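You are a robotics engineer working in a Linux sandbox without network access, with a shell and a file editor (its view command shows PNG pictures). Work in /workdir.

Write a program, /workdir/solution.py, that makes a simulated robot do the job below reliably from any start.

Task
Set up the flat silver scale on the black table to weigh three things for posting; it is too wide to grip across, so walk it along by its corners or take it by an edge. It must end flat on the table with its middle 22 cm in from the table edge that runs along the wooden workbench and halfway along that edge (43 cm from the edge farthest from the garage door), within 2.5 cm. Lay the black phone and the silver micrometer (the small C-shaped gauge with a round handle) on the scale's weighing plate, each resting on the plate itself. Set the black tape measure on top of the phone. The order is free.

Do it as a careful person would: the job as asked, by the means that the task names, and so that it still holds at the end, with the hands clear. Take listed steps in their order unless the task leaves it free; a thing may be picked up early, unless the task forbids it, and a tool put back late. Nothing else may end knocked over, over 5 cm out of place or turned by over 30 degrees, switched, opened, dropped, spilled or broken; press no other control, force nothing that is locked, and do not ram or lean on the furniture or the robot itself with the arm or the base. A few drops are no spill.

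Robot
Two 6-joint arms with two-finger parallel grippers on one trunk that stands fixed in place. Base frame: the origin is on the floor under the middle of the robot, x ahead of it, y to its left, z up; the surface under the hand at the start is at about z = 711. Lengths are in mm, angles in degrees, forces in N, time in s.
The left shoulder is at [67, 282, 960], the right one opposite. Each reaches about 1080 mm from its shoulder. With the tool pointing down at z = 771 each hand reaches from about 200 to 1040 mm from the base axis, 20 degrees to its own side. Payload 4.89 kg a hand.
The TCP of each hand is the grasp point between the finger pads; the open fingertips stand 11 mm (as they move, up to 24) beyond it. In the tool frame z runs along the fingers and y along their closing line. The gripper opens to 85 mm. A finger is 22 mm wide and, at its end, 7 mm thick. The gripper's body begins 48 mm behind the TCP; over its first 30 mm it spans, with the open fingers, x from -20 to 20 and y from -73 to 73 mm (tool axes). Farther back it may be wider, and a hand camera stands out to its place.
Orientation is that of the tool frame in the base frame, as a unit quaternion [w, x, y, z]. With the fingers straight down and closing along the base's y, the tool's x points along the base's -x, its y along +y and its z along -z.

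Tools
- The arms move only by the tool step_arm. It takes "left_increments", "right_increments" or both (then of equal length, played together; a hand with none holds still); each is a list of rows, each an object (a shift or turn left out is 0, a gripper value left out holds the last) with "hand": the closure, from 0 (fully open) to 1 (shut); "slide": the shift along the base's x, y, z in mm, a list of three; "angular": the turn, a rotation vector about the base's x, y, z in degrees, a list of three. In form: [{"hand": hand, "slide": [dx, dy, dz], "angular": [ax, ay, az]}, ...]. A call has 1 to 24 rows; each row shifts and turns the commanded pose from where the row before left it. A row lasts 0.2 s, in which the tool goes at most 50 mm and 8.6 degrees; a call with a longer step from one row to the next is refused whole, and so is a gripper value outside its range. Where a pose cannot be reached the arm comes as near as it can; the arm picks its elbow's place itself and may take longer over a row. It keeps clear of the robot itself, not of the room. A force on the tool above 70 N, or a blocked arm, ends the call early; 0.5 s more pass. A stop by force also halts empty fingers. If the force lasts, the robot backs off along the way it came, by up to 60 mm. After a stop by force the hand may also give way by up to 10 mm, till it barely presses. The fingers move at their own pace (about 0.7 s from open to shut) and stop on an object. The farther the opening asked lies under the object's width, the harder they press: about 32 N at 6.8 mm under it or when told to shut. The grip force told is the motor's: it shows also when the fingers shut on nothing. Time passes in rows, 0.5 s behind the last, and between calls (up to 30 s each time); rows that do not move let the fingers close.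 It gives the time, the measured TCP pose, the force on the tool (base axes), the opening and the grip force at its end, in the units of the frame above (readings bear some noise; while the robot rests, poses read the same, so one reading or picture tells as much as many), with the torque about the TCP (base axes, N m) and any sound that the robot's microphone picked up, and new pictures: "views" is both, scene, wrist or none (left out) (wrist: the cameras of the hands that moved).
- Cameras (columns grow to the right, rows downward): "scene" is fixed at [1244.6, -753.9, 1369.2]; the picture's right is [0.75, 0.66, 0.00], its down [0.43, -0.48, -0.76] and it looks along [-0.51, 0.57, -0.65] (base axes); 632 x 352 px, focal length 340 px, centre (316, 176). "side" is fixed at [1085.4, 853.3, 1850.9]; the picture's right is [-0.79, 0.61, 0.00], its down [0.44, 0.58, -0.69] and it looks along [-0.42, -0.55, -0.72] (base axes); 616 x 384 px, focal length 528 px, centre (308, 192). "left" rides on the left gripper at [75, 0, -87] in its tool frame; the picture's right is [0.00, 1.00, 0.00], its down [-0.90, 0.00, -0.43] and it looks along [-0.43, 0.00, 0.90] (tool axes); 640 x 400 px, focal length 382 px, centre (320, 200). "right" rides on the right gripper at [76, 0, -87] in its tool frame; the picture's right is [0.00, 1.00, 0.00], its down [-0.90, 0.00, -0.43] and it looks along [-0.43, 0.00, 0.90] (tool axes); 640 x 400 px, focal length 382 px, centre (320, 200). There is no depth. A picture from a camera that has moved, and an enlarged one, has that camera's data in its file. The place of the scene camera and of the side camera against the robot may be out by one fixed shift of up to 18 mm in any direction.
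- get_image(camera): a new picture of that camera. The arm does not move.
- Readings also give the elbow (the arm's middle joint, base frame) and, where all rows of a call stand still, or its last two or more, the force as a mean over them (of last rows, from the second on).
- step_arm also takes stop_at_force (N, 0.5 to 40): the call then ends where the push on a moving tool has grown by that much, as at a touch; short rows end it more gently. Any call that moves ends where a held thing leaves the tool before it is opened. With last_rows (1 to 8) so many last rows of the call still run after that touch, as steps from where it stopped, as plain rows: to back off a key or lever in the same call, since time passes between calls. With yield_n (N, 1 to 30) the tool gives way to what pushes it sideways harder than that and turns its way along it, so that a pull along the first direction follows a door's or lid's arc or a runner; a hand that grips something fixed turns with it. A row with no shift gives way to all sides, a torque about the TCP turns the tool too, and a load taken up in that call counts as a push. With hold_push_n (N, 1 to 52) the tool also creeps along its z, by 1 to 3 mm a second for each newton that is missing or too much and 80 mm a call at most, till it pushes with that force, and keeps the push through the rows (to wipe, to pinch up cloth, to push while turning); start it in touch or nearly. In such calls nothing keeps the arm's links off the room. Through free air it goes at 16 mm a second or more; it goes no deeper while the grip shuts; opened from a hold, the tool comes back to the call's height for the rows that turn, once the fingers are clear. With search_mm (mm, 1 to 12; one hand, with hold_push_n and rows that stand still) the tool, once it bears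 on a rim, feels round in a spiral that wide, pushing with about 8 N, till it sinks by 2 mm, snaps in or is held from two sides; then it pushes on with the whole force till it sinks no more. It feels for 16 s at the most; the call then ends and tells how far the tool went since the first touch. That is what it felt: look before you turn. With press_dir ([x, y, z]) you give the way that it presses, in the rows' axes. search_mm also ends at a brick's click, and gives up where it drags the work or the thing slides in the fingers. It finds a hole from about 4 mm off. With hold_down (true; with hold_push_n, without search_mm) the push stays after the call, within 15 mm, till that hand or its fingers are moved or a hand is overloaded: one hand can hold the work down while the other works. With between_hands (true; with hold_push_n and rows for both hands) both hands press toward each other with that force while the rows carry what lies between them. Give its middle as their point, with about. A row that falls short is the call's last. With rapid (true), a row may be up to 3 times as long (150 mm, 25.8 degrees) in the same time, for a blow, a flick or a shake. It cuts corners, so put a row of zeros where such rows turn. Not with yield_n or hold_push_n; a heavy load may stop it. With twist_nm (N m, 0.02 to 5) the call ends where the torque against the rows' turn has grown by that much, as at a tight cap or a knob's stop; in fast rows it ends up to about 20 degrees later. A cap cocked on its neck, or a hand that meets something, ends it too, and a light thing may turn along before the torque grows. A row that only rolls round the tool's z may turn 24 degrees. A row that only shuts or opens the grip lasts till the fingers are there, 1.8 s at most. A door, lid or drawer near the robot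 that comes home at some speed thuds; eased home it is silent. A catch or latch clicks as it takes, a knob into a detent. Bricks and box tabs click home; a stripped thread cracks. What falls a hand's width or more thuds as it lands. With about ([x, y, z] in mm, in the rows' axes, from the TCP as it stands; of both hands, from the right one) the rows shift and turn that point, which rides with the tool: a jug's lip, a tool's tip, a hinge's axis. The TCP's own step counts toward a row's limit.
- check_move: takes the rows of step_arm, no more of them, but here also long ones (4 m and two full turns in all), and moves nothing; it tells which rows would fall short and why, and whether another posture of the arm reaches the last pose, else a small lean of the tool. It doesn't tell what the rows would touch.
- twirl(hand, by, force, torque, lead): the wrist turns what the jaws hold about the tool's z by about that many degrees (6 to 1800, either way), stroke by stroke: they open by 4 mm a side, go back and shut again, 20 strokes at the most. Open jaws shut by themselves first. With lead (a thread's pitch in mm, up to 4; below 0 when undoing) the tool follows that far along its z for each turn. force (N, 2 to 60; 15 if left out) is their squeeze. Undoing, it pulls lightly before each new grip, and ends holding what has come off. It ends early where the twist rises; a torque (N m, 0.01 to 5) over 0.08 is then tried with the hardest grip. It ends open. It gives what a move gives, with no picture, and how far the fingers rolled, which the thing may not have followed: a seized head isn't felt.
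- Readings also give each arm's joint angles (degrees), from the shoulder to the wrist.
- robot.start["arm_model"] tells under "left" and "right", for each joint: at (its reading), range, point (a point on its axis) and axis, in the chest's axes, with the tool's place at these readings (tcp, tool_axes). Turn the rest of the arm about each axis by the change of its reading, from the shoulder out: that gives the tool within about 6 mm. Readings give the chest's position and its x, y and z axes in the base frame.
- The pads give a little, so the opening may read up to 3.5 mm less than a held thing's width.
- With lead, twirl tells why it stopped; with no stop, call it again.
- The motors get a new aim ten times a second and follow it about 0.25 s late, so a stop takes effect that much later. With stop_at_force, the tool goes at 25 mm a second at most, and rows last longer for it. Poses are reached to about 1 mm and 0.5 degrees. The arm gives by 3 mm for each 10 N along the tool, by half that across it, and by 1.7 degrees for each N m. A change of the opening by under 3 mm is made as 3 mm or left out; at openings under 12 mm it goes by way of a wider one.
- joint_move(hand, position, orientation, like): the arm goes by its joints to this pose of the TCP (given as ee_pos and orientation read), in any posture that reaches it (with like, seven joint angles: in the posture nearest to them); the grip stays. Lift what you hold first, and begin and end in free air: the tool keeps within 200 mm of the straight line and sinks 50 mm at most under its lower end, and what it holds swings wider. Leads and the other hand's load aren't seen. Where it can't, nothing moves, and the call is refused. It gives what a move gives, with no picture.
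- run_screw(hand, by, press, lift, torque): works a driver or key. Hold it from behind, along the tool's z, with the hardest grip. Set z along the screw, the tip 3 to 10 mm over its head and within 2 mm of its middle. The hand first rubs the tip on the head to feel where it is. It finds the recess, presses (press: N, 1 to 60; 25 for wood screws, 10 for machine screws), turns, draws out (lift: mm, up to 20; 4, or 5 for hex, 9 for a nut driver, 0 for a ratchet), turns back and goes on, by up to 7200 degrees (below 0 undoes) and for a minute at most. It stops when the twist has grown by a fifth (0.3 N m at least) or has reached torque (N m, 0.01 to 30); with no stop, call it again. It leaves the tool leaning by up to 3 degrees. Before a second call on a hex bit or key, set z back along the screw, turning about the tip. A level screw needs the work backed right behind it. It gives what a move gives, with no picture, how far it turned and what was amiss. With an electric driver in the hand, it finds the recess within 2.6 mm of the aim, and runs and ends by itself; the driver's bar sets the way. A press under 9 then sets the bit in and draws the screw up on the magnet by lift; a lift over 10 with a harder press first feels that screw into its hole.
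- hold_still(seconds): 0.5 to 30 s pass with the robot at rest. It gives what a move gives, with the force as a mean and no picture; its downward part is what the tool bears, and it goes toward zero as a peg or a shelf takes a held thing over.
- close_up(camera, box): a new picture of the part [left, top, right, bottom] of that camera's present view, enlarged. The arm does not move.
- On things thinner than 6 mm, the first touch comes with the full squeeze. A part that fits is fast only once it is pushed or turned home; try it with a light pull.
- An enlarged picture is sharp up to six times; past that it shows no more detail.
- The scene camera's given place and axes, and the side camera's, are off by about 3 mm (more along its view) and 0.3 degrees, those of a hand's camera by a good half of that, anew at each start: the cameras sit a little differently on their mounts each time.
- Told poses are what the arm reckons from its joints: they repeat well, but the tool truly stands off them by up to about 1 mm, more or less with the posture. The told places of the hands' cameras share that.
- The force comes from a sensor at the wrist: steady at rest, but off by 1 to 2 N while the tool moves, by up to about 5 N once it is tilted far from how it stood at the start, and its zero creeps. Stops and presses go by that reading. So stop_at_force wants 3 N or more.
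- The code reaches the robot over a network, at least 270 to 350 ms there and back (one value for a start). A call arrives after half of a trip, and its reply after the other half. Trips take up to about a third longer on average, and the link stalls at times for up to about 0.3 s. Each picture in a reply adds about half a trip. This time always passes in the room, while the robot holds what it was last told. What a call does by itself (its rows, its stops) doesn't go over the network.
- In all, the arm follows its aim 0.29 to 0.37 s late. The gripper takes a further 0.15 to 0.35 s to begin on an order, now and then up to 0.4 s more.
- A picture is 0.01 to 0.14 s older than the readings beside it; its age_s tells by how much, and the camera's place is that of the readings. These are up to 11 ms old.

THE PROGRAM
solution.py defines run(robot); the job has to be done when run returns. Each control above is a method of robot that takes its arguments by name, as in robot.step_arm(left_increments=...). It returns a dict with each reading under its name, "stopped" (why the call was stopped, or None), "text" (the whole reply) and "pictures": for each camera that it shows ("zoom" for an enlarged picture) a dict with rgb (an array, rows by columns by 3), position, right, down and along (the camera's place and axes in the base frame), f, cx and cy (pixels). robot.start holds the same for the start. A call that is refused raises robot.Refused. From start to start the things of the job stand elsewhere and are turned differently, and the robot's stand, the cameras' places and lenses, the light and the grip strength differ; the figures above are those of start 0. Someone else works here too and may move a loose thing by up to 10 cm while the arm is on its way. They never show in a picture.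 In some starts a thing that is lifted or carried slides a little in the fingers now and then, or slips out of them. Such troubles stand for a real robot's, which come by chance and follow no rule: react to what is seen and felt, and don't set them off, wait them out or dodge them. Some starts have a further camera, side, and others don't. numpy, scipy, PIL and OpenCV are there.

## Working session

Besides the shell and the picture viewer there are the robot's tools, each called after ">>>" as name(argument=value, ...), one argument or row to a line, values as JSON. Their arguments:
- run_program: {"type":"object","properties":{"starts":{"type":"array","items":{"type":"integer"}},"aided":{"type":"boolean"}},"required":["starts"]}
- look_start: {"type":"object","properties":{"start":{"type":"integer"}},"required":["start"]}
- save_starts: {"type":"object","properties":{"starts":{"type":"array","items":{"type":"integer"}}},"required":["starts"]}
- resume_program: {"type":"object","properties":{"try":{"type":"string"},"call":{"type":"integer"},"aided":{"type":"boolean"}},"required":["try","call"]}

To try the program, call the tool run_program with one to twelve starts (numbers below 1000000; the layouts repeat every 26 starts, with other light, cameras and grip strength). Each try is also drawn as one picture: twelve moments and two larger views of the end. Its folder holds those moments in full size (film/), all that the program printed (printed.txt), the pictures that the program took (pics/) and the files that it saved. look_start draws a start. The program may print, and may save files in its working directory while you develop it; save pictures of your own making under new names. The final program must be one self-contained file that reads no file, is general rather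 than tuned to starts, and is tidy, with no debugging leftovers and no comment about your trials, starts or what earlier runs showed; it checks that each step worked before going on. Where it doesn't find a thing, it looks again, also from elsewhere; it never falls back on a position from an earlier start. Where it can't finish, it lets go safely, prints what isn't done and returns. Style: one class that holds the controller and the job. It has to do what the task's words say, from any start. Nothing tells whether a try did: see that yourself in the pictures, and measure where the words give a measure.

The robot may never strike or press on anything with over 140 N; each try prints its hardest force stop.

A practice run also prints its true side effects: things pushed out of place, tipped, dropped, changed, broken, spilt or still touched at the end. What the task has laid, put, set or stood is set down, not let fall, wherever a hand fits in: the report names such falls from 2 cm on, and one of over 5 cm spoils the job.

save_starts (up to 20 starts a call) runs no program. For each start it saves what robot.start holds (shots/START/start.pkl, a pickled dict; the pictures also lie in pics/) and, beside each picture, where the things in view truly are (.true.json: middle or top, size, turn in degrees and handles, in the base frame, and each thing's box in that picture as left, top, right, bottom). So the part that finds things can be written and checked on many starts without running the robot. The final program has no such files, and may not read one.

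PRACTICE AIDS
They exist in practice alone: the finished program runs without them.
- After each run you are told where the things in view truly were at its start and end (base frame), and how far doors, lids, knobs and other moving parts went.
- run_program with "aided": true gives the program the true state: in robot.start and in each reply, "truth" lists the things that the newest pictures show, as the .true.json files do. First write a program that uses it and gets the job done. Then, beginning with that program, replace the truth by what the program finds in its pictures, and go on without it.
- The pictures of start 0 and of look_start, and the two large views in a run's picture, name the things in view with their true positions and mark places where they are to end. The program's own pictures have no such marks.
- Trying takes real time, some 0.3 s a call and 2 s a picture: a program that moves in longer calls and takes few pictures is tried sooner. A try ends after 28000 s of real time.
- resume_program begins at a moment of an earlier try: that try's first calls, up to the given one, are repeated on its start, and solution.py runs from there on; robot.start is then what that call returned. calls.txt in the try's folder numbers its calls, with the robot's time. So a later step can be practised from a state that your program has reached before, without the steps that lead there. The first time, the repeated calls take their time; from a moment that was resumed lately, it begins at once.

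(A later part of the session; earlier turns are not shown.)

```bash
cd /workdir && wc -l src/*.py dev/*.py && cat mk.sh && cat src/a_head.py src/b_geom.py src/c_shapes.py
```

```text
   11 src/a_head.py
   55 src/b_geom.py
   61 src/c_shapes.py
  115 src/d_vision.py
   60 src/e_arm.py
  348 src/f_job.py
   40 dev/base.py
   57 dev/base2.py
   91 dev/base3.py
   22 dev/e1.py
   21 dev/e2.py
   16 dev/e3.py
   25 dev/e4.py
   22 dev/e5.py
   23 dev/e6.py
   26 dev/evalv.py
   44 dev/log.py
   24 dev/t1.py
   21 dev/t2.py
   18 dev/vis0.py
 1100 total
#!/bin/bash
cd /workdir; cat src/*.py > solution.py; for f in "$@"; do cat dev/$f.py >> solution.py; done; python3 -c "import runpy; runpy.run_path('solution.py')"
"""Set up the parts scale and load it with the phone, the micrometer and the tape measure.

Lengths are in mm, angles in degrees, forces in N. Heights count from the table top.
A place is [x, y, yaw, height of what the thing rests on].
"""
import cv2
import numpy as np
from scipy import fft
from scipy.spatial.transform import Rotation

TABLE_Z = 711.0


# ------------------------------------------------------------------ geometry

def heading(angle):
    return np.array([np.cos(np.radians(angle)), np.sin(np.radians(angle))])


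def bearing(vector):
    return np.degrees(np.arctan2(vector[1], vector[0]))


def wrap(angle, middle=0.0):
    return (angle - middle + 180) % 360 - 180 + middle


def turned(points, angle):
    c, s = heading(angle)
    return np.asarray(points, float) @ np.array([[c, s], [-s, c]])


def to_base(place, points):
    return turned(points, place[2]) + place[:2]


def to_own(place, points):
    return turned(np.asarray(points, float) - place[:2], -place[2])


def arc(x, y, radius, first, last):
    angles = np.linspace(first, last, int(abs(last - first)) // 15 + 1)
    return [(x, y) + radius * heading(a) for a in angles]


def oblong(half_x, half_y, radius=0.0, x=0.0, y=0.0):
    """Closed anticlockwise outline of a rectangle with rounded corners."""
    points = []
    for k, (sx, sy) in enumerate([(1, 1), (-1, 1), (-1, -1), (1, -1)]):
        points += arc(x + sx * (half_x - radius), y + sy * (half_y - radius), radius, 90 * k, 90 * k + 90)
    return points + points[:1]


def edge(points, height, side, spacing, weight=1.0):
    """Samples along a line as rows of x, y, z, tangent x, tangent y, side, weight.

    side is 1 where the line's left is the lighter, -1 where it is the darker, 0 where either may be.
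    """
    points = np.array(points, float)
    run = np.r_[0, np.cumsum(np.linalg.norm(np.diff(points, axis=0), axis=1))]
    stops = np.linspace(0, run[-1], max(1, round(run[-1] / spacing)) + 1)
    ends = np.stack([np.interp(stops, run, points[:, k]) for k in (0, 1)], 1)
    tangent = np.diff(ends, axis=0)
    tangent /= np.linalg.norm(tangent, axis=1, keepdims=True)
    ones = np.ones((len(tangent), 1))
    return np.hstack([(ends[1:] + ends[:-1]) / 2, height * ones, tangent, side * ones, weight * ones])


# ------------------------------------------------------------------ the things, each in its own frame

def table_edges():
    """x points away from the garage door, y toward the workbench, whose edge stands for the dark gap before it."""
    rim = (arc(-350, 350, 80, 90, 180) + arc(-350, -350, 80, 180, 270)
           + arc(350, -350, 80, 270, 360) + arc(350, 350, 80, 0, 60))
    return np.vstack([edge(rim, 0, -1, 8), edge([(-280, 440), (430, 440)], 0, 1, 8)])


def scale_edges():
    """x points toward the display."""
    return np.vstack([edge(oblong(109.6, 84.6, 20), 16.5, 1, 4),
                      edge(oblong(12, 30, x=86.5), 18, 0, 4, 0.7),
                      edge(arc(86, 55, 9, 0, 360), 20, -1, 3)])


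def phone_edges():
    """The two side keys are on the -y side."""
    keys = [edge([(x0, -38.5), (x0, -40), (x1, -40), (x1, -38.5)], 7.5, 1, 1.5) for x0, x1 in [(-39.5, -16.3), (12, 31)]]
    return np.vstack([edge(oblong(75, 34.7, 10), 10.5, -1, 3), edge(oblong(78.3, 37.9, 13), 9.5, 0, 3, 0.6)] + keys)


def micrometer_edges():
    """x runs from the handle to the anvil, y from the spindle to the bow."""
    frame = [(-9.8, -23), (1.3, -23), (1.5, -4.6), (6.7, 4), (18.3, 8), (30.7, 4), (35.5, -5.6), (36.2, -22),
             (48.8, -22), (49.5, -2.6), (41.3, 16), (19.7, 23.7), (-1.2, 17), (-9.8, -1.6), (-9.8, -10)]
    label = [(3.3, 14), (6, 8.3), (19.7, 11), (35, 7), (38.8, 13), (19.7, 21.2), (3.3, 14)]
    lines = [edge(frame, 11.5, 1, 2.5), edge(label, 11.5, -1, 2.5, 0.5), edge([(-80.5, -12), (-80.5, -22)], 10, 1, 2.5)]
    for x0, x1, radius, height in [(3, 28, 3, 7), (-25, -11, 6.7, 8), (-66, -30, 8.7, 9), (-80, -70, 6.3, 10)]:
        lines += [edge([(x0, -17 - radius), (x1, -17 - radius)], height, 1, 2.5),
                  edge([(x1, -17 + radius), (x0, -17 + radius)], height, 1, 2.5)]
    return np.vstack(lines)


def tape_edges():
    """The belt clip lies along x; the lock and the hook are on the flat -y side."""
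    case = arc(1, -1, 26.7, 0, 180) + arc(-21.5, -23, 4, 180, 270) + arc(24.5, -23, 4, 270, 360) + [(27.7, -1)]
    clip = [(-20, -9.2), (22.8, -8.4), (22.8, 7), (-20, 7.6), (-20, -9.2)]
    slot = [(-8, -3.8), (12.5, -2.6), (12.5, 1), (-8, 2)]
    return np.vstack([edge(case, 26, 0, 2.5), edge(clip, 32, 1, 2), edge(slot, 32, -1, 2, 0.7),
                      edge(arc(-1, -1, 21.3, 30, 150), 28.5, 0, 2.5, 0.6),
                      edge(arc(-1, -1, 21.3, 210, 330), 28.5, 0, 2.5, 0.6),
                      edge([(30.4, -32), (30.4, -20)], 20, 0, 2), edge([(18, -29.3), (28, -29.3)], 20, 0, 2)])


# edges: what a camera sees of it; outline: the room it takes; top: its height; turn: step of the search in yaw;
# grip: the point between the fingers; closing: their line; width: what they shut on; tips: their height on it.
THINGS = {
    "table": dict(edges=table_edges()),
    "scale": dict(edges=scale_edges(), outline=oblong(110, 85, 20), top=18, turn=3, match=0.45),
    "phone": dict(edges=phone_edges(), outline=oblong(78.5, 39, 13, y=-1), top=11, turn=3, match=0.42,
                  grip=(-2.1, 0), closing=90, width=76, tips=1.5),
    "micrometer": dict(edges=micrometer_edges(), top=18, turn=3, match=0.42,
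                       outline=[(-81, -24), (-66, -26), (49, -23), (50, -2), (42, 16), (20, 24), (-2, 17), (-81, -10)],
                       grip=(19.8, 4.5), closing=0, width=59, tips=1.5),
    "tape": dict(edges=tape_edges(), outline=oblong(28, 29, 4, 2, -3), top=33, turn=6, match=0.42,
                 grip=(1, -3), closing=0, width=54, tips=6),
}
LOOSE = ("phone", "micrometer", "tape")
```

```bash
cd /workdir && cat src/d_vision.py
```

```text
# ------------------------------------------------------------------ vision

def project(picture, points):
    """Pixel coordinates (column, row) of points in the base frame."""
    rays = points - picture["position"]
    depth = np.maximum(rays @ picture["along"], 1.0)
    return np.stack([picture["cx"] - 0.5 + picture["f"] * (rays @ picture["right"]) / depth,
                     picture["cy"] - 0.5 + picture["f"] * (rays @ picture["down"]) / depth], -1).astype(np.float32)


def sample(image, pixels):
    return cv2.remap(image, pixels, None, cv2.INTER_LINEAR, borderValue=0)


def fingertip(opening):
    """How far the fingertips stand beyond the TCP; they swing on links 57 mm long."""
    return np.sqrt(57.0 ** 2 - (opening / 2 - 5) ** 2) - 32.9


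def clear_pixels(picture, tcp, axes, opening):
    """1 where a hand's picture shows the room, 0 where it shows the hand's own fingers."""
    clear = np.ones(picture["rgb"].shape[:2], np.float32)
    inner, tip = opening / 2 - 2, fingertip(opening)
    sections = [(13, inner + 12, tip + 2), (14, inner + 19, tip - 20), (17, inner + 24, tip - 34), (21, inner + 50, -42)]
    for side in (-1, 1):
        for pair in zip(sections, sections[1:]):
            corners = [(sx * x, side * y, z) for x, outer, z in pair for sx in (-1, 1) for y in (inner, outer)]
            pixels = project(picture, tcp + np.array(corners) @ axes.T)
            cv2.fillConvexPoly(clear, cv2.convexHull(pixels.astype(np.int32)), 0)
    return clear


def brightness(picture, blur):
    return np.log(cv2.GaussianBlur(picture["rgb"].astype(np.float32).mean(2), (0, 0), blur) + 8)


def slopes(image, clear, faint):
    """Gradient as a complex image, scaled so that every clear edge has a height of about 1."""
    gx, gy = (cv2.Sobel(image, cv2.CV_32F, k, 1 - k, scale=0.125) * clear for k in (1, 0))
    return (gx + 1j * gy) / np.sqrt(3 * cv2.GaussianBlur(gx * gx + gy * gy, (0, 0), 2.5) + faint ** 2)


def guesses(pictures, edges, middle, span, rests, yaws, cell, count):
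    """The likeliest places of a shape within span of middle, from the pictures laid flat side by side."""
    extent = np.linalg.norm(edges[:, :2], axis=1).max()
    n = fft.next_fast_len(int(2 * (span + extent) / cell))
    steps = (np.arange(n) - n // 2) * cell
    level = TABLE_Z + rests + np.median(edges[:, 2])
    grid = np.dstack(np.meshgrid(middle[0] + steps, middle[1] + steps) + (np.full((n, n), level),))
    field, views = np.zeros((n, n), np.complex64), np.zeros((n, n), np.float32)
    for picture in pictures:
        pixels = project(picture, grid)
        pixel_size = (picture["position"][2] - level) / picture["f"]
        clear = cv2.erode((sample(picture["clear"], pixels) > 0.99).astype(np.float32), np.ones((3, 3)))
        field += slopes(sample(brightness(picture, 0.6 * cell / pixel_size), pixels), clear, 0.05)
        views += clear
    field /= np.maximum(views, 1)
    spectra = fft.fft2(np.stack([field, field ** 2 / (np.abs(field) + 1e-6)]))
    sided = edges[:, 5] != 0
    best, best_yaw = np.full((n, n), -1.0), np.zeros((n, n))
    for yaw in yaws:
        column, row = np.round(turned(edges[:, :2], yaw) / cell).astype(int).T
        normal = turned(edges[:, 3:5], yaw + 90) @ [1, 1j]
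        pattern = np.zeros((2, n, n), np.complex64)
        np.add.at(pattern, (1 - sided, row, column), np.where(sided, normal * edges[:, 5], normal ** 2) * edges[:, 6])
        match = fft.ifft2((spectra * fft.fft2(pattern).conj()).sum(0)).real
        best_yaw[match > best] = yaw
        best = np.maximum(best, match)
    best[np.maximum.outer(np.abs(steps), np.abs(steps)) > span] = -1
    places = []
    for _ in range(count):
        row, column = np.unravel_index(best.argmax(), best.shape)
        places.append(np.array([*grid[row, column, :2], best_yaw[row, column], rests]))
        cv2.circle(best, (int(column), int(row)), 5, -1, -1)
    return places


def agreement(pictures, edges, places, blur):
    """For each place: how well the shape's edges in view match the pictures, and the share that is in view."""
    c, s = heading(places[:, 2:3])
    x, y, z, tx, ty, side, weight = edges.T
    points = np.stack([places[:, :1] + c * x - s * y, places[:, 1:2] + s * x + c * y, TABLE_Z + places[:, 3:] + z], -1)
    tangents = np.stack([c * tx - s * ty, s * tx + c * ty, 0 * c * tx], -1)
    total = views = 0
    for picture in pictures:
        if blur not in picture["slopes"]:
            field = slopes(brightness(picture, blur), picture["clear"], 0.04 / blur ** 0.5)
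            picture["slopes"][blur] = np.dstack([field.real, field.imag, picture["clear"]])
        pixels = project(picture, points)
        run = (project(picture, points + tangents) - pixels) @ np.complex64([1, 1j])
        seen = sample(picture["slopes"][blur], pixels)
        across = (seen[..., 0] + 1j * seen[..., 1]) * 1j * run.conj() / (np.abs(run) + 1e-6)
        total = total + np.where(side != 0, side * across.real, (across ** 2).real / (np.abs(across) + 1e-6))
        views = views + seen[..., 2]
    share = np.minimum(views, 1) @ weight / weight.sum()
    return (total / np.maximum(views, 1)) @ weight / weight.sum() / np.maximum(share, 0.05), share


def fit(pictures, edges, place, free_height=False):
    """Move a place uphill to where the shape matches best; gives the place, its match and its share in view."""
    lever = np.sqrt((edges[:, :2] ** 2).sum(1).mean())
    ranges = [(0, -1, 1)] * 3 + [(0, -1, 1) if free_height else (0,)]
    moves = np.stack(np.meshgrid(*ranges), -1).reshape(-1, 4) * [1, 1, np.degrees(1 / lever), 2]
    pixel_size = min((p["position"][2] - TABLE_Z) / p["f"] for p in pictures)
    for blur, stride in [(3.0, 2.0), (1.6, 1.0), (0.9, 0.5), (0.9, 0.15)]:
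        for _ in range(12):
            trials = place + moves * stride * pixel_size
            match, share = agreement(pictures, edges, trials, blur)
            k = np.argmax(match * np.sqrt(share))
            place = trials[k]
            if k == 0:
                break
    return place, match[k], share[k]
```

```bash
cd /workdir && cat src/e_arm.py src/f_job.py
```

```text
# ------------------------------------------------------------------ kinematics

def tool_axes(yaw, lean=(0, 0)):
    """Fingers down, the camera looking along yaw, then tipped so that the fingers point along the vector lean."""
    tip = Rotation.from_rotvec([lean[1], -lean[0], 0], degrees=True)
    return (tip * Rotation.from_euler("z", yaw, degrees=True)).as_matrix() @ np.diag([-1.0, 1, -1])


def forward(arm, angles):
    """The TCP, the tool's axes and the Jacobian (lengths in units of 300 mm) at these joint angles."""
    turn, shift, axes, points = np.eye(3), np.zeros(3), [], []
    steps = Rotation.from_rotvec(arm["axis"] * (angles - arm["at"])[:, None], degrees=True).as_matrix()
    for axis, point, step in zip(arm["axis"], arm["point"], steps):
        axes.append(turn @ axis)
        points.append(turn @ point + shift)
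        shift, turn = shift + turn @ (point - step @ point), turn @ step
    tcp = turn @ arm["tcp"] + shift
    return tcp, turn @ arm["tool_axes"].T, np.hstack([np.cross(axes, tcp - points) / 300, axes]).T


def joint_room(arm, position, yaw, lean=(0, 0)):
    """Degrees left to the nearest joint stop at this pose, below 0 where it is out of reach."""
    angles = arm["at"].copy()
    swing = bearing(position - arm["point"][0]) - bearing(arm["tcp"] - arm["point"][0])
    angles[0] += swing * arm["axis"][0, 2]
    angles[6] += (yaw - swing) * arm["axis"][6, 2]
    wanted = tool_axes(yaw, lean)
    for _ in range(30):
        tcp, axes, jacobian = forward(arm, angles)
        error = np.r_[(position - tcp) / 300, Rotation.from_matrix(wanted @ axes.T).as_rotvec()]
        if np.abs(error).max() < 1e-3:
            room = np.minimum(angles - arm["range"][:, 0], arm["range"][:, 1] - angles)
            return room[arm["axis"].any(1)].min()
        step = np.degrees(jacobian.T @ np.linalg.solve(jacobian @ jacobian.T + 1e-3 * np.eye(6), error))
        angles += step * min(1, 20 / np.abs(step).max())
    return -1.0


def above(spot, height):
    return np.array([spot[0], spot[1], TABLE_Z + height])


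def hull(points):
    return cv2.convexHull(np.array(points, np.float32))[:, 0]


def depth_in(polygon, point):
    """How far inside a convex polygon a point lies, below 0 outside."""
    return cv2.pointPolygonTest(polygon, (float(point[0]), float(point[1])), True)


def gap(one, other):
    """Distance between two convex polygons, below 0 where they overlap."""
    return -depth_in(hull((np.array(one)[:, None] - other).reshape(-1, 2)), (0, 0))


def footprint(name, place):
    return to_base(place, THINGS[name]["outline"])


# ------------------------------------------------------------------ the job

OPEN = 85.0
TRAVEL_HEIGHT = 130
CARRY_HEIGHT = 41
PARKED = {"left": (420, 520), "right": (420, -420)}
SURVEY = [("left", (380, 220)), ("left", (620, 220)), ("left", (890, 220)), ("right", (560, -80)), ("right", (780, -60))]
GOAL_ON_TABLE = (430 - 430, 430 - 220)
ON_PLATE = {"phone": (-18, -33), "micrometer": (-3, 43)}
RIM_LEAN = 35
RIM_OPENING = 30


class Weighing:
    def __init__(self, robot):
        self.robot = robot
        self.readings = robot.start
        self.arms = {}
        for hand, model in robot.start["arm_model"].items():
            arm = self.arms[hand] = {key: np.array(value, float) for key, value in model.items()}
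            arm["point"] += robot.start["chest position"]
            arm["tcp"] += robot.start["chest position"]
        self.camera_shift = {}
        self.places = {}

    # -------------------------------------------------------------- controller

    def pose(self, hand):
        w, x, y, z = self.readings[hand + "_orientation"]
        return np.array(self.readings[hand + "_ee_pos"]), Rotation.from_quat([x, y, z, w]).as_matrix()

    def attitude(self, hand):
        """The tool's yaw, counted on through whole turns of the wrist, and its lean."""
        axes, arm = self.pose(hand)[1], self.arms[hand]
        lean = np.degrees(np.arccos(min(1, -axes[2, 2]))) * heading(bearing(axes[:, 2]))
        turns = (self.readings[hand + "_joint angles"] - arm["at"]) * arm["axis"][:, 2]
        return wrap(-bearing((tool_axes(0, lean).T @ axes)[:, 0]), turns[0] + turns[6]), lean

    def opening(self, hand):
        return self.readings[hand + "_grip_width"]

    def rows(self, hand, position, yaw, lean, pace):
        start, axes = self.pose(hand)
        yaw0, lean0 = self.attitude(hand)
        turn, tip = (0 if yaw is None else yaw - yaw0), (0 if lean is None else lean - lean0)
        count = int(max(np.linalg.norm(position - start) / pace, (abs(turn) + np.linalg.norm(tip)) / 8.3)) + 1
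        rows = []
        for share in np.arange(1, count + 1) / count:
            before, axes = axes, tool_axes(yaw0 + share * turn, lean0 + share * tip)
            rows.append({"slide": ((position - start) / count).tolist(),
                         "angular": Rotation.from_matrix(axes @ before.T).as_rotvec(degrees=True).tolist()})
        return rows

    def play(self, hand, rows, **options):
        for k in range(0, len(rows), 24):
            self.readings = self.robot.step_arm(**{hand + "_increments": rows[k:k + 24]}, **options)
            if self.readings["stopped"]:
                break
        return self.readings["stopped"]

    def move(self, hand, position, yaw=None, lean=None, pace=45):
        """A straight move that has to arrive; pace is the length of a row."""
        stopped = self.play(hand, self.rows(hand, position, yaw, lean, pace))
        if stopped or np.linalg.norm(self.pose(hand)[0] - position) > 6:
            raise RuntimeError(f"the {hand} hand did not arrive: {stopped or 'out of reach'}")

    def feel(self, hand, position, yaw=None, lean=None, pace=1, force=5):
        """A slow move that ends at a touch; tells whether it did."""
        return bool(self.play(hand, self.rows(hand, position, yaw, lean, pace), stop_at_force=force))

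    def set_opening(self, hand, width):
        self.play(hand, [{"hand": float(np.clip(1 - width / OPEN, 0, 1))}, {}])

    def rise(self, hand, height=TRAVEL_HEIGHT):
        position = self.pose(hand)[0]
        if position[2] < TABLE_Z + height - 5:
            self.move(hand, above(position, height))

    def park(self, hand):
        if np.linalg.norm(self.pose(hand)[0] - above(PARKED[hand], 350)) > 10:
            self.rise(hand)
            self.move(hand, above(PARKED[hand], 350), 0, np.zeros(2))

    def travel(self, hand, position, yaw, lean=np.zeros(2)):
        """Bring a hand to a pose from above, with the other hand out of the way."""
        self.park("left" if hand == "right" else "right")
        self.rise(hand)
        self.move(hand, np.maximum(position, [-np.inf, -np.inf, TABLE_Z + TRAVEL_HEIGHT]), yaw, lean)
        if position[2] < TABLE_Z + TRAVEL_HEIGHT:
            self.move(hand, position, yaw, lean, pace=25)

    def room(self, hand, position, yaw, lean=(0, 0)):
        return joint_room(self.arms[hand], position, yaw, lean)

    # -------------------------------------------------------------- looking

    def picture(self, hand):
        self.play(hand, [{}])
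        picture = dict(self.robot.get_image(camera=hand)["pictures"][hand], slopes={})
        tcp, axes = self.pose(hand)
        picture["clear"] = clear_pixels(picture, tcp, axes, self.opening(hand))
        picture["position"] = picture["position"] + axes @ self.camera_shift.get(hand, np.zeros(3))
        return picture

    def view(self, hand, spot, distance=420):
        """A picture of a spot on the table from as nearly straight above as the arm reaches."""
        for back in (25, 12, 0, -12, -25):
            axes = tool_axes(0, (-back, 0))
            position = above(spot, 0) - axes @ (distance * np.array([-0.43, 0, 0.9]) + [75, 0, -87])
            if self.room(hand, position, 0, (-back, 0)) > 12:
                if self.opening(hand) < OPEN - 3:
                    self.rise(hand)
                    self.set_opening(hand, OPEN)
                self.travel(hand, position, 0, np.array([-back, 0]))
                return self.picture(hand)
        raise RuntimeError(f"the {hand} camera cannot be brought over {np.round(spot)}")

    def supports(self, name):
        """What a thing may rest on, the highest first, as (name, height of its top)."""
        below = {"scale": [], "phone": ["scale"]}.get(name, ["phone", "scale"])
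        return [(other, self.places[other][3] + THINGS[other]["top"]) for other in below if other in self.places]

    def rest_height(self, name, spot):
        for other, height in self.supports(name):
            if depth_in(hull(footprint(other, self.places[other])), spot) > 0:
                return height
        return 0

    def find(self, name, pictures, middle, span, yaws=None):
        """Search the pictures for a thing within span of middle; note its place and tell whether it was found."""
        thing = THINGS[name]
        yaws = np.arange(0, 360, thing["turn"]) if yaws is None else yaws
        searches = [(middle, span, 0)]
        searches += [(self.places[other], 100, height) for other, height in self.supports(name)
                     if np.abs(self.places[other][:2] - middle[:2]).max() < span + 100]
        fits = []
        for centre, reach, height in searches:
            for guess in guesses(pictures, thing["edges"], centre, reach, height, yaws, 2.0, 3):
                for flip in (0, 180) if name in ("scale", "phone") else (0,):
                    place, match, share = fit(pictures, thing["edges"], guess + [0, 0, flip, 0])
                    if share > 0.6 and self.rest_height(name, place) == height:
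                        fits.append((match * np.sqrt(share), place))
        match, place = max(fits, key=lambda f: f[0], default=(0, None))
        self.last_match = match
        if match > thing["match"]:
            self.places[name] = place
        return match > thing["match"]

    def survey(self):
        pictures = [self.view(hand, spot, 420 if spot[0] < 700 else 460) for hand, spot in SURVEY]
        middle = np.mean([spot for _, spot in SURVEY], 0)
        edges = THINGS["table"]["edges"]
        fits = [fit(pictures, edges, g) for g in guesses(pictures, edges, middle, 400, 0, np.arange(-15, 16), 5.0, 2)]
        self.places["table"] = max(fits, key=lambda f: f[1])[0]
        for name in ("scale",) + LOOSE:
            if not self.find(name, pictures, self.places["table"], 450):
                raise RuntimeError(f"the {name} was not found")

    def locate(self, name, hand):
        picture = self.view(hand, self.places[name][:2], 350)
        if not self.find(name, [picture], self.places[name], 150):
            self.survey()

    # -------------------------------------------------------------- the scale

    def goal(self):
        return to_base(self.places["table"], GOAL_ON_TABLE)

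    def rim_pose(self, point, outward):
        """The pose that has one fingertip under the plate's rim and the other over it."""
        inward = -heading(outward)
        return above(point - 1.5 * inward, 32), wrap(outward + 270, 0), RIM_LEAN * inward

    def plan_drag(self, place, target):
        """The cheapest hold on the rim by which the scale slides straight to the target, or None."""
        way = target - place[:2]
        along = way / np.linalg.norm(way)
        holds = [((-110, y), 180) for y in range(-54, 55, 6)]
        holds += [((x, side * 85), side * 90) for x in range(-78, 43, 6) for side in (-1, 1)]
        holds += [((-90, side * 65) + 20 * heading(side * a), side * a) for a in (120, 135, 150) for side in (-1, 1)]
        options = []
        for point, outward in holds:
            lever, outward = turned(point, place[2]), outward + place[2]
            twist = abs(lever[0] * along[1] - lever[1] * along[0])
            cost = twist + (30 + np.linalg.norm(way)) * (lever @ along < 0) + 5 * (outward % 90 > 1)
            options.append((cost, place[:2] + lever, outward))
        for cost, point, outward in sorted(options, key=lambda o: o[0]):
            position, yaw, lean = self.rim_pose(point, outward)
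            for hand in ("left", "right"):
                for turn in sorted({wrap(yaw), wrap(yaw + 180)}, key=abs):
                    if min(self.room(hand, p, turn, lean) for p in (position, position + np.r_[way, 0])) > 10:
                        return cost, hand, position, turn, lean

    def move_scale(self):
        place, target = self.places["scale"], self.goal()
        cost, hand, position, yaw, lean = self.plan_drag(place, target)
        print('drag', round(cost), hand, position.round(), yaw, lean.round())
        back = np.r_[-lean / RIM_LEAN, 0]
        self.travel(hand, position + 17 * back + [0, 0, 60], yaw, lean)
        self.set_opening(hand, RIM_OPENING)
        self.move(hand, position + 17 * back + [0, 0, 20], yaw, lean)
        if self.feel(hand, position + 17 * back + [0, 0, 4], yaw, lean, pace=4):
            raise RuntimeError("something lies where the finger has to go")
        if not self.feel(hand, position + 17 * back - [0, 0, 7], yaw, lean):
            raise RuntimeError("the table was not felt")
        position[2] = self.pose(hand)[0][2] + 1.2
        self.move(hand, position + 17 * back, yaw, lean)
        self.move(hand, position, yaw, lean, pace=3)
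        self.set_opening(hand, 0)
        print('rim', position.round(1), self.opening(hand), self.readings[hand + '_ft_force'])
        way = np.r_[target - place[:2], 0]
        stopped = self.opening(hand) < 7 or self.play(hand, self.rows(hand, self.pose(hand)[0] + way, yaw, lean, 10))
        print('dragged', stopped, self.opening(hand), self.readings[hand + '_ft_force'])
        self.set_opening(hand, RIM_OPENING)
        self.move(hand, self.pose(hand)[0] + 20 * back + [0, 0, 1], pace=6)
        self.rise(hand)
        self.places["scale"] = np.r_[target, place[2:]]
        self.locate("scale", "left")

    # -------------------------------------------------------------- the loose things

    def grip_pose(self, name, place, yaw):
        """TCP and yaw that grip a thing lying at place, with the yaw nearest to the given one."""
        thing = THINGS[name]
        position = above(to_base(place, thing["grip"]), place[3] + thing["tips"] + fingertip(thing["width"]))
        return position, yaw + wrap(2 * (place[2] + thing["closing"] + 90 - yaw)) / 2

    def targets(self, name):
        if name == "tape":
            phone = self.places["phone"]
            return [np.r_[phone[:2], self.places["tape"][2] + turn, phone[3] + THINGS["phone"]["top"]]
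                    for turn in (0, 90, -90)]
        scale = self.places["scale"]
        turns = (0, 180) if name == "phone" else (180,)
        spot = ON_PLATE[name] if name == "phone" else (-33, 43)
        return [np.r_[to_base(scale, spot), scale[2] + turn, THINGS["scale"]["top"]] for turn in turns]

    def plan_transfer(self, name):
        """The hand, the yaw to grip with, the target and the turn on the way that suit the arms best."""
        place, options = self.places[name], []
        for hand in ("left", "right"):
            for target in self.targets(name):
                for near in (-180, 0, 180):
                    start, yaw = self.grip_pose(name, place, near)
                    for turn in wrap(target[2] - place[2]) + np.array([0, -360, 360]):
                        if abs(yaw + turn) > 260 or abs(turn) > 270:
                            continue
                        end = self.grip_pose(name, target, yaw + turn)[0]
                        room = min(self.room(hand, p + [0, 0, up], y) for p, y in [(start, yaw), (end, yaw + turn)]
                                   for up in (0, 100))
                        if room > 3:
                            far = np.linalg.norm(start[:2] - PARKED[hand])
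                            options.append((abs(turn) + abs(yaw) / 2 + far - 5 * min(room, 25), hand, yaw, target, turn))
        if not options:
            raise RuntimeError(f"no hand reaches the {name} and its place")
        return min(options, key=lambda o: o[0])[1:]

    def hover(self, name, hand, yaw):
        """Stand just above a thing and find it again in the hand's picture."""
        place = self.places[name]
        position, yaw = self.grip_pose(name, place, yaw)
        self.travel(hand, above(position, place[3] + THINGS[name]["top"] + 42), yaw)
        picture = self.picture(hand)
        if not self.find(name, [picture], place, 40, place[2] + np.arange(-12, 13, 3)):
            self.locate(name, hand)
            return False
        return np.linalg.norm(self.places[name][:2] - place[:2]) < 10

    def calibrate(self, name, hand, yaw):
        """Look at a thing from the opposite side too: half the difference is the camera's error on its mount."""
        position, yaw = self.grip_pose(name, self.places[name], yaw)
        other = max((yaw - 180, yaw + 180), key=lambda y: self.room(hand, position, y))
        if self.room(hand, position, other) < 3:
            return self.hover(name, hand, yaw)
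        if not self.hover(name, hand, other):
            return False
        first = self.places[name]
        if not self.hover(name, hand, yaw):
            return False
        error = np.r_[first[:2] - self.places[name][:2], 0] / 2
        self.camera_shift[hand] = self.pose(hand)[1].T @ error
        self.places[name][:2] += error[:2]
        print('shift', hand, self.camera_shift[hand].round(1))
        return True

    def transfer(self, name):
        thing = THINGS[name]
        hand, yaw, target, turn = self.plan_transfer(name)
        print('transfer', name, hand, round(yaw), round(turn))
        if not (self.hover if hand in self.camera_shift else self.calibrate)(name, hand, yaw):
            print('not where expected')
            return
        place = self.places[name]
        position, yaw = self.grip_pose(name, place, yaw)
        wide = min(OPEN, thing["width"] + 12)
        self.move(hand, above(position, place[3] + thing["top"] + 28), yaw, np.zeros(2))
        self.set_opening(hand, wide)
        if self.feel(hand, position, yaw, np.zeros(2), pace=3, force=6):
            raise RuntimeError(f"a finger touched on the way down to the {name}")
        self.set_opening(hand, 0)
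        print('grip', self.opening(hand), self.readings[hand + '_gripper_force'], (self.pose(hand)[0] - position).round(1))
        if abs(self.opening(hand) - thing["width"] + 1.5) > 4:
            raise RuntimeError(f"the fingers did not shut on the {name}")
        end, end_yaw = self.grip_pose(name, target, yaw + turn)
        self.move(hand, position + [0, 0, CARRY_HEIGHT - place[3]], pace=10)
        self.held(hand, 'lifted')
        self.move(hand, end + [0, 0, CARRY_HEIGHT - target[3]], end_yaw, np.zeros(2), pace=20)
        self.held(hand, 'carried')
        touched = self.feel(hand, end + [0, 0, 3], pace=3) or self.feel(hand, end - [0, 0, 6])
        print('set', touched, (self.pose(hand)[0] - end).round(1), self.opening(hand))
        self.set_opening(hand, wide)
        self.move(hand, self.pose(hand)[0] + [0, 0, 40], pace=10)
        self.places[name] = target
        self.locate(name, hand)

    def held(self, hand, tag):
        pass

    def is_done(self, name):
        place = self.places[name]
        if name == "scale":
            return np.linalg.norm(place[:2] - self.goal()) < 9
        return place[3] > 0 and np.linalg.norm(place[:2] - self.targets(name)[0][:2]) < 15

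    def run(self):
        self.survey()
        self.locate("scale", "left")
        for _ in range(14):
            name = next((n for n in ("scale",) + LOOSE if not self.is_done(n)), None)
            if name is None:
                break
            try:
                self.move_scale() if name == "scale" else self.transfer(name)
            except RuntimeError as trouble:
                print("Setback:", trouble)
                for hand in self.arms:
                    if self.pose(hand)[0][2] < TABLE_Z + 200:
                        self.set_opening(hand, OPEN if name != "scale" else RIM_OPENING)
                        self.rise(hand)
                self.survey()
        for hand in self.arms:
            self.park(hand)


def run(robot):
    Weighing(robot).run()
```

```bash
cd /workdir && cat dev/log.py dev/evalv.py dev/t1.py; cat tab.py mont.py shm.py; ls runs; ls shots/0 shots/0/pics
```

```text
# ---- development logging
import pickle, sys
NAMES={'scale':'parts scale','phone':'mobile phone','micrometer':'micrometer','tape':'tape measure','table':'black card table'}
def true_place(T,n):
    t=T.get(NAMES[n])
    if not t: return np.full(4,np.nan)
    c=t.get('centre',t.get('top'))
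    p=np.array([c[0],c[1],t['yaw']-(90 if n in('scale','table') else 0),0.])
    if n=='phone': p[:2]=to_base(p,[0,1.1])
    if n!='table': p[3]=round(t['foot_top_z'][0]-711+(2 if n=='micrometer' else 0))
    return p
class Spy:
    def __init__(s,r): s._r=r; s.start=r.start; s.Refused=r.Refused; s.T={}; s.n=0; s.see(r.start)
    def see(s,r):
        for t in r.get('truth',[]) or []: s.T[t['name']]=t
    def __getattr__(s,k):
        def f(**kw):
            r=getattr(s._r,k)(**kw); s.n+=1; s.see(r); return r
        return f
class Logged(Weighing):
    shots=[]
    def picture(s,hand):
        p=super().picture(hand)
        s.shots.append(dict(tag=sys._getframe(1).f_code.co_name+'<'+sys._getframe(2).f_code.co_name,cam=hand,call=s.robot.n,pic={k:v for k,v in p.items() if k not in('slopes','clear')},pose=s.pose(hand),w=s.opening(hand),truth=dict(s.robot.T),places={k:v.copy() for k,v in s.places.items()},finds=[]))
        return p
    def find(s,name,pictures,*a,**k):
        ok=super().find(name,pictures,*a,**k)
        tp=true_place(s.robot.T,name); e=s.places.get(name,tp)-tp; e[2]=wrap(e[2])
        s.shots[-1]['finds'].append((name,ok,s.places.get(name,tp).copy(),len(pictures)))
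        print(f'  [{s.robot.n}] #{len(s.shots)-1}',sys._getframe(1).f_code.co_name,name,ok,round(s.last_match,2),'at',s.places.get(name,tp).round(),'err',e.round(1))
        return ok
    def held(s,hand,tag):
        s.picture(hand); s.shots[-1]['tag']=tag
        print('  ',tag,s.opening(hand),s.readings[hand+'_ft_force'],s.readings[hand+'_ft_torque'],[(n,s.robot.T[NAMES[n]]['centre'],s.robot.T[NAMES[n]]['tilt']) for n in LOOSE if NAMES[n] in s.robot.T and s.robot.T[NAMES[n]]['foot_top_z'][1]>755])
def run(robot):
    import io,contextlib
    j=Logged(Spy(robot))
    with open('log.txt','w') as f, contextlib.redirect_stdout(f):
        try: j.run()
        finally:
            print('table',j.places.get('table'),true_place(j.robot.T,'table'))
            pickle.dump(j.shots,open('shots.pkl','wb'))
import sys,pickle,glob,json,time
sys.path.insert(0,'/workdir'); sys.path.insert(0,'/workdir/dev')
for f in ('a_head','b_geom','c_shapes','d_vision'): exec(open(f'/workdir/src/{f}.py').read())
from tab import truth
from mont import mont
NAMES={'scale':'parts scale','phone':'mobile phone','micrometer':'micrometer','tape':'tape measure','table':'black card table'}
ED={'scale':scale_edges(),'phone':phone_edges(),'micrometer':micrometer_edges(),'tape':tape_edges(),'table':table_edges()}
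def true_place(T,n):
    t=T[NAMES[n]]; c=t.get('centre',t.get('top'))
    p=np.array([c[0],c[1],t['yaw']-(90 if n in('scale','table') else 0),0.])
    if n=='phone': p[:2]=to_base(p,[0,1.1])
    if n!='table': p[3]=round(t['foot_top_z'][0]-711+(2 if n=='micrometer' else 0))
    return p
def prep(pic,pose,w):
    p=dict(pic); p['clear']=clear_pixels(p,pose[0],pose[1],w); p['slopes']={}; return p
def start_pic(s,h):
    d=pickle.load(open(f'/workdir/shots/{s}/start.pkl','rb')); q=d[h+'_orientation']
    return prep(d['pictures'][h],(np.array(d[h+'_ee_pos']),Rotation.from_quat([q[1],q[2],q[3],q[0]]).as_matrix()),d[h+'_grip_width'])
def draw(p,items,zoom=1,g=0.7):
    im=(255*(p['rgb']/255.)**g).astype(np.uint8); im[p['clear']<.5,2]=120
    im=cv2.resize(im,None,fx=zoom,fy=zoom,interpolation=cv2.INTER_CUBIC)
    for e,pl,col in items:
        uv=project(p,np.c_[to_base(pl,e[:,:2]),TABLE_Z+pl[3]+e[:,2]])
        for u,v in (uv+.5)*zoom-.5:
            if abs(u)<1e4 and abs(v)<1e4: cv2.circle(im,(int(round(u)),int(round(v))),0 if zoom<2 else 1,col,-1)
    return im
from evalv import *
import multiprocessing as mp
def job(a):
    s,h=a; T=truth(s); p=start_pic(s,h); out=[]
    mid=p['position'][:2]+[230,0]
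    for n in ('scale','phone','micrometer','tape'):
        e=ED[n]; tp=true_place(T,n); t0=time.time()
        vis=agreement([p],e,tp[None],0.9)[1][0]
        G=guesses([p],e,mid,350,0,np.arange(0,360,6 if n=='tape' else 3),2.0,4)
        if n in('phone','scale'): G+=[g+[0,0,180,0] for g in G]
        F=[fit([p],e,g) for g in G]
        good=[f for f in F if np.linalg.norm(f[0][:2]-tp[:2])<7 and abs(wrap(f[0][2]-tp[2]))<6]
        flip=[f for f in F if np.linalg.norm(f[0][:2]-tp[:2])<7 and abs(wrap(f[0][2]-tp[2]))>170]
        bad=[f for f in F if not any(f is g for g in good+flip)]
        m=lambda L:max([f[1]*f[2]**.5 for f in L],default=0)
        out.append((n,s,h,vis,m(good),m(flip),m(bad),time.time()-t0))
    return out
if __name__=='__main__':
    cv2.setNumThreads(1)
    R=sum(mp.Pool(2).map(job,[(s,h) for s in range(int(sys.argv[1])) for h in ('left','right')]),[])
    for n in ('scale','phone','micrometer','tape'):
        r=[x for x in R if x[0]==n]
        print(n,'time',np.mean([x[7] for x in r]).round(2),'false max when absent',np.round(sorted([x[6] for x in r if x[3]<.1])[-5:],2))
        print('  '+' '.join(f"{x[1]}{x[2][0]}:v{x[3]:.1f} {x[4]:.2f}/{x[5]:.2f}/{x[6]:.2f} |" for x in r if x[3]>.7))
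import json,pickle,glob,sys
import numpy as np
def truth(s):
    T={}
    for f in glob.glob(f'shots/{s}/pics/*.true.json'):
        for t in json.load(open(f))['things']:
            T.setdefault(t['name'],t)
    return T
if __name__=='__main__':
  names=set()
  for s in range(40):
    T=truth(s); names|=set(T)
    d=pickle.load(open(f'shots/{s}/start.pkl','rb'))
    def f(n):
        t=T.get(n)
        if not t: return 'none'.ljust(20)
        c=t.get('centre',t.get('top'))
        return f"{c[0]:4.0f},{c[1]:4.0f},{c[2]:3.0f}/{t['yaw']:4.0f}"
    print(s,'tab',f('black card table'),'sc',f('parts scale'),'ph',f('mobile phone'),'mi',f('micrometer'),'tp',f('tape measure'),'sq',f('combination square'), list(d['pictures']) if len(d['pictures'])<4 else '')
  print(names)
  for s in range(40):
    T=truth(s)
    d=pickle.load(open(f'shots/{s}/start.pkl','rb'))
    print(s,[T[n]['size'] for n in ['parts scale','mobile phone','micrometer','tape measure','black card table'] if n in T], d['left_ee_pos'],d['right_ee_pos'],d['pictures']['scene']['position'],d['pictures']['scene']['f'],d['pictures']['left']['f'],d['pictures']['left']['rgb'].shape)
import sys,pickle,cv2,numpy as np
def mont(ims,cols,out,size=None):
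    if size: ims=[cv2.resize(i,size,interpolation=cv2.INTER_AREA) for i in ims]
    h=max(i.shape[0] for i in ims); w=max(i.shape[1] for i in ims)
    rows=(len(ims)+cols-1)//cols
    M=np.zeros((rows*h,cols*w,3),np.uint8)
    for k,i in enumerate(ims):
        if i.ndim==2: i=np.dstack([i]*3)
        M[k//cols*h:k//cols*h+i.shape[0],k%cols*w:k%cols*w+i.shape[1]]=i
    cv2.imwrite(out,M[...,::-1])
if __name__=='__main__':
    cam=sys.argv[1]; ss=[int(a) for a in sys.argv[2:]]
    ims=[]
    for s in ss:
        d=pickle.load(open(f'shots/{s}/start.pkl','rb'))
        for c in cam.split(','):
            im=d['pictures'][c]['rgb'].copy()
            cv2.putText(im,f'{s} {c}',(5,20),0,0.6,(255,255,0),2)
            ims.append(im)
    mont(ims,3,'/tmp/m.png')
import sys,pickle,cv2
from mont import mont
S=pickle.load(open(sys.argv[1],'rb'))
idx=[int(a) for a in sys.argv[2:]] or range(len(S))
ims=[]
for i in idx:
    im=S[i]['pic']['rgb'].copy(); cv2.putText(im,f"{i} {S[i]['tag']}",(5,20),0,0.6,(255,255,0),2); ims.append(im)
mont(ims,3 if len(ims)>4 else 2,'/tmp/m.png')
003_start15
004_start0
005_start20
006_start20
007_start20
008_start1
008_start13
008_start15
009_start9
010_start0
010_start15
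shots/0:
pics
start.pkl

shots/0/pics:
000_left.json
000_left.png
000_left.true.json
000_right.json
000_right.png
000_right.true.json
000_scene.json
000_scene.png
000_scene.true.json
000_side.json
000_side.png
000_side.true.json
```

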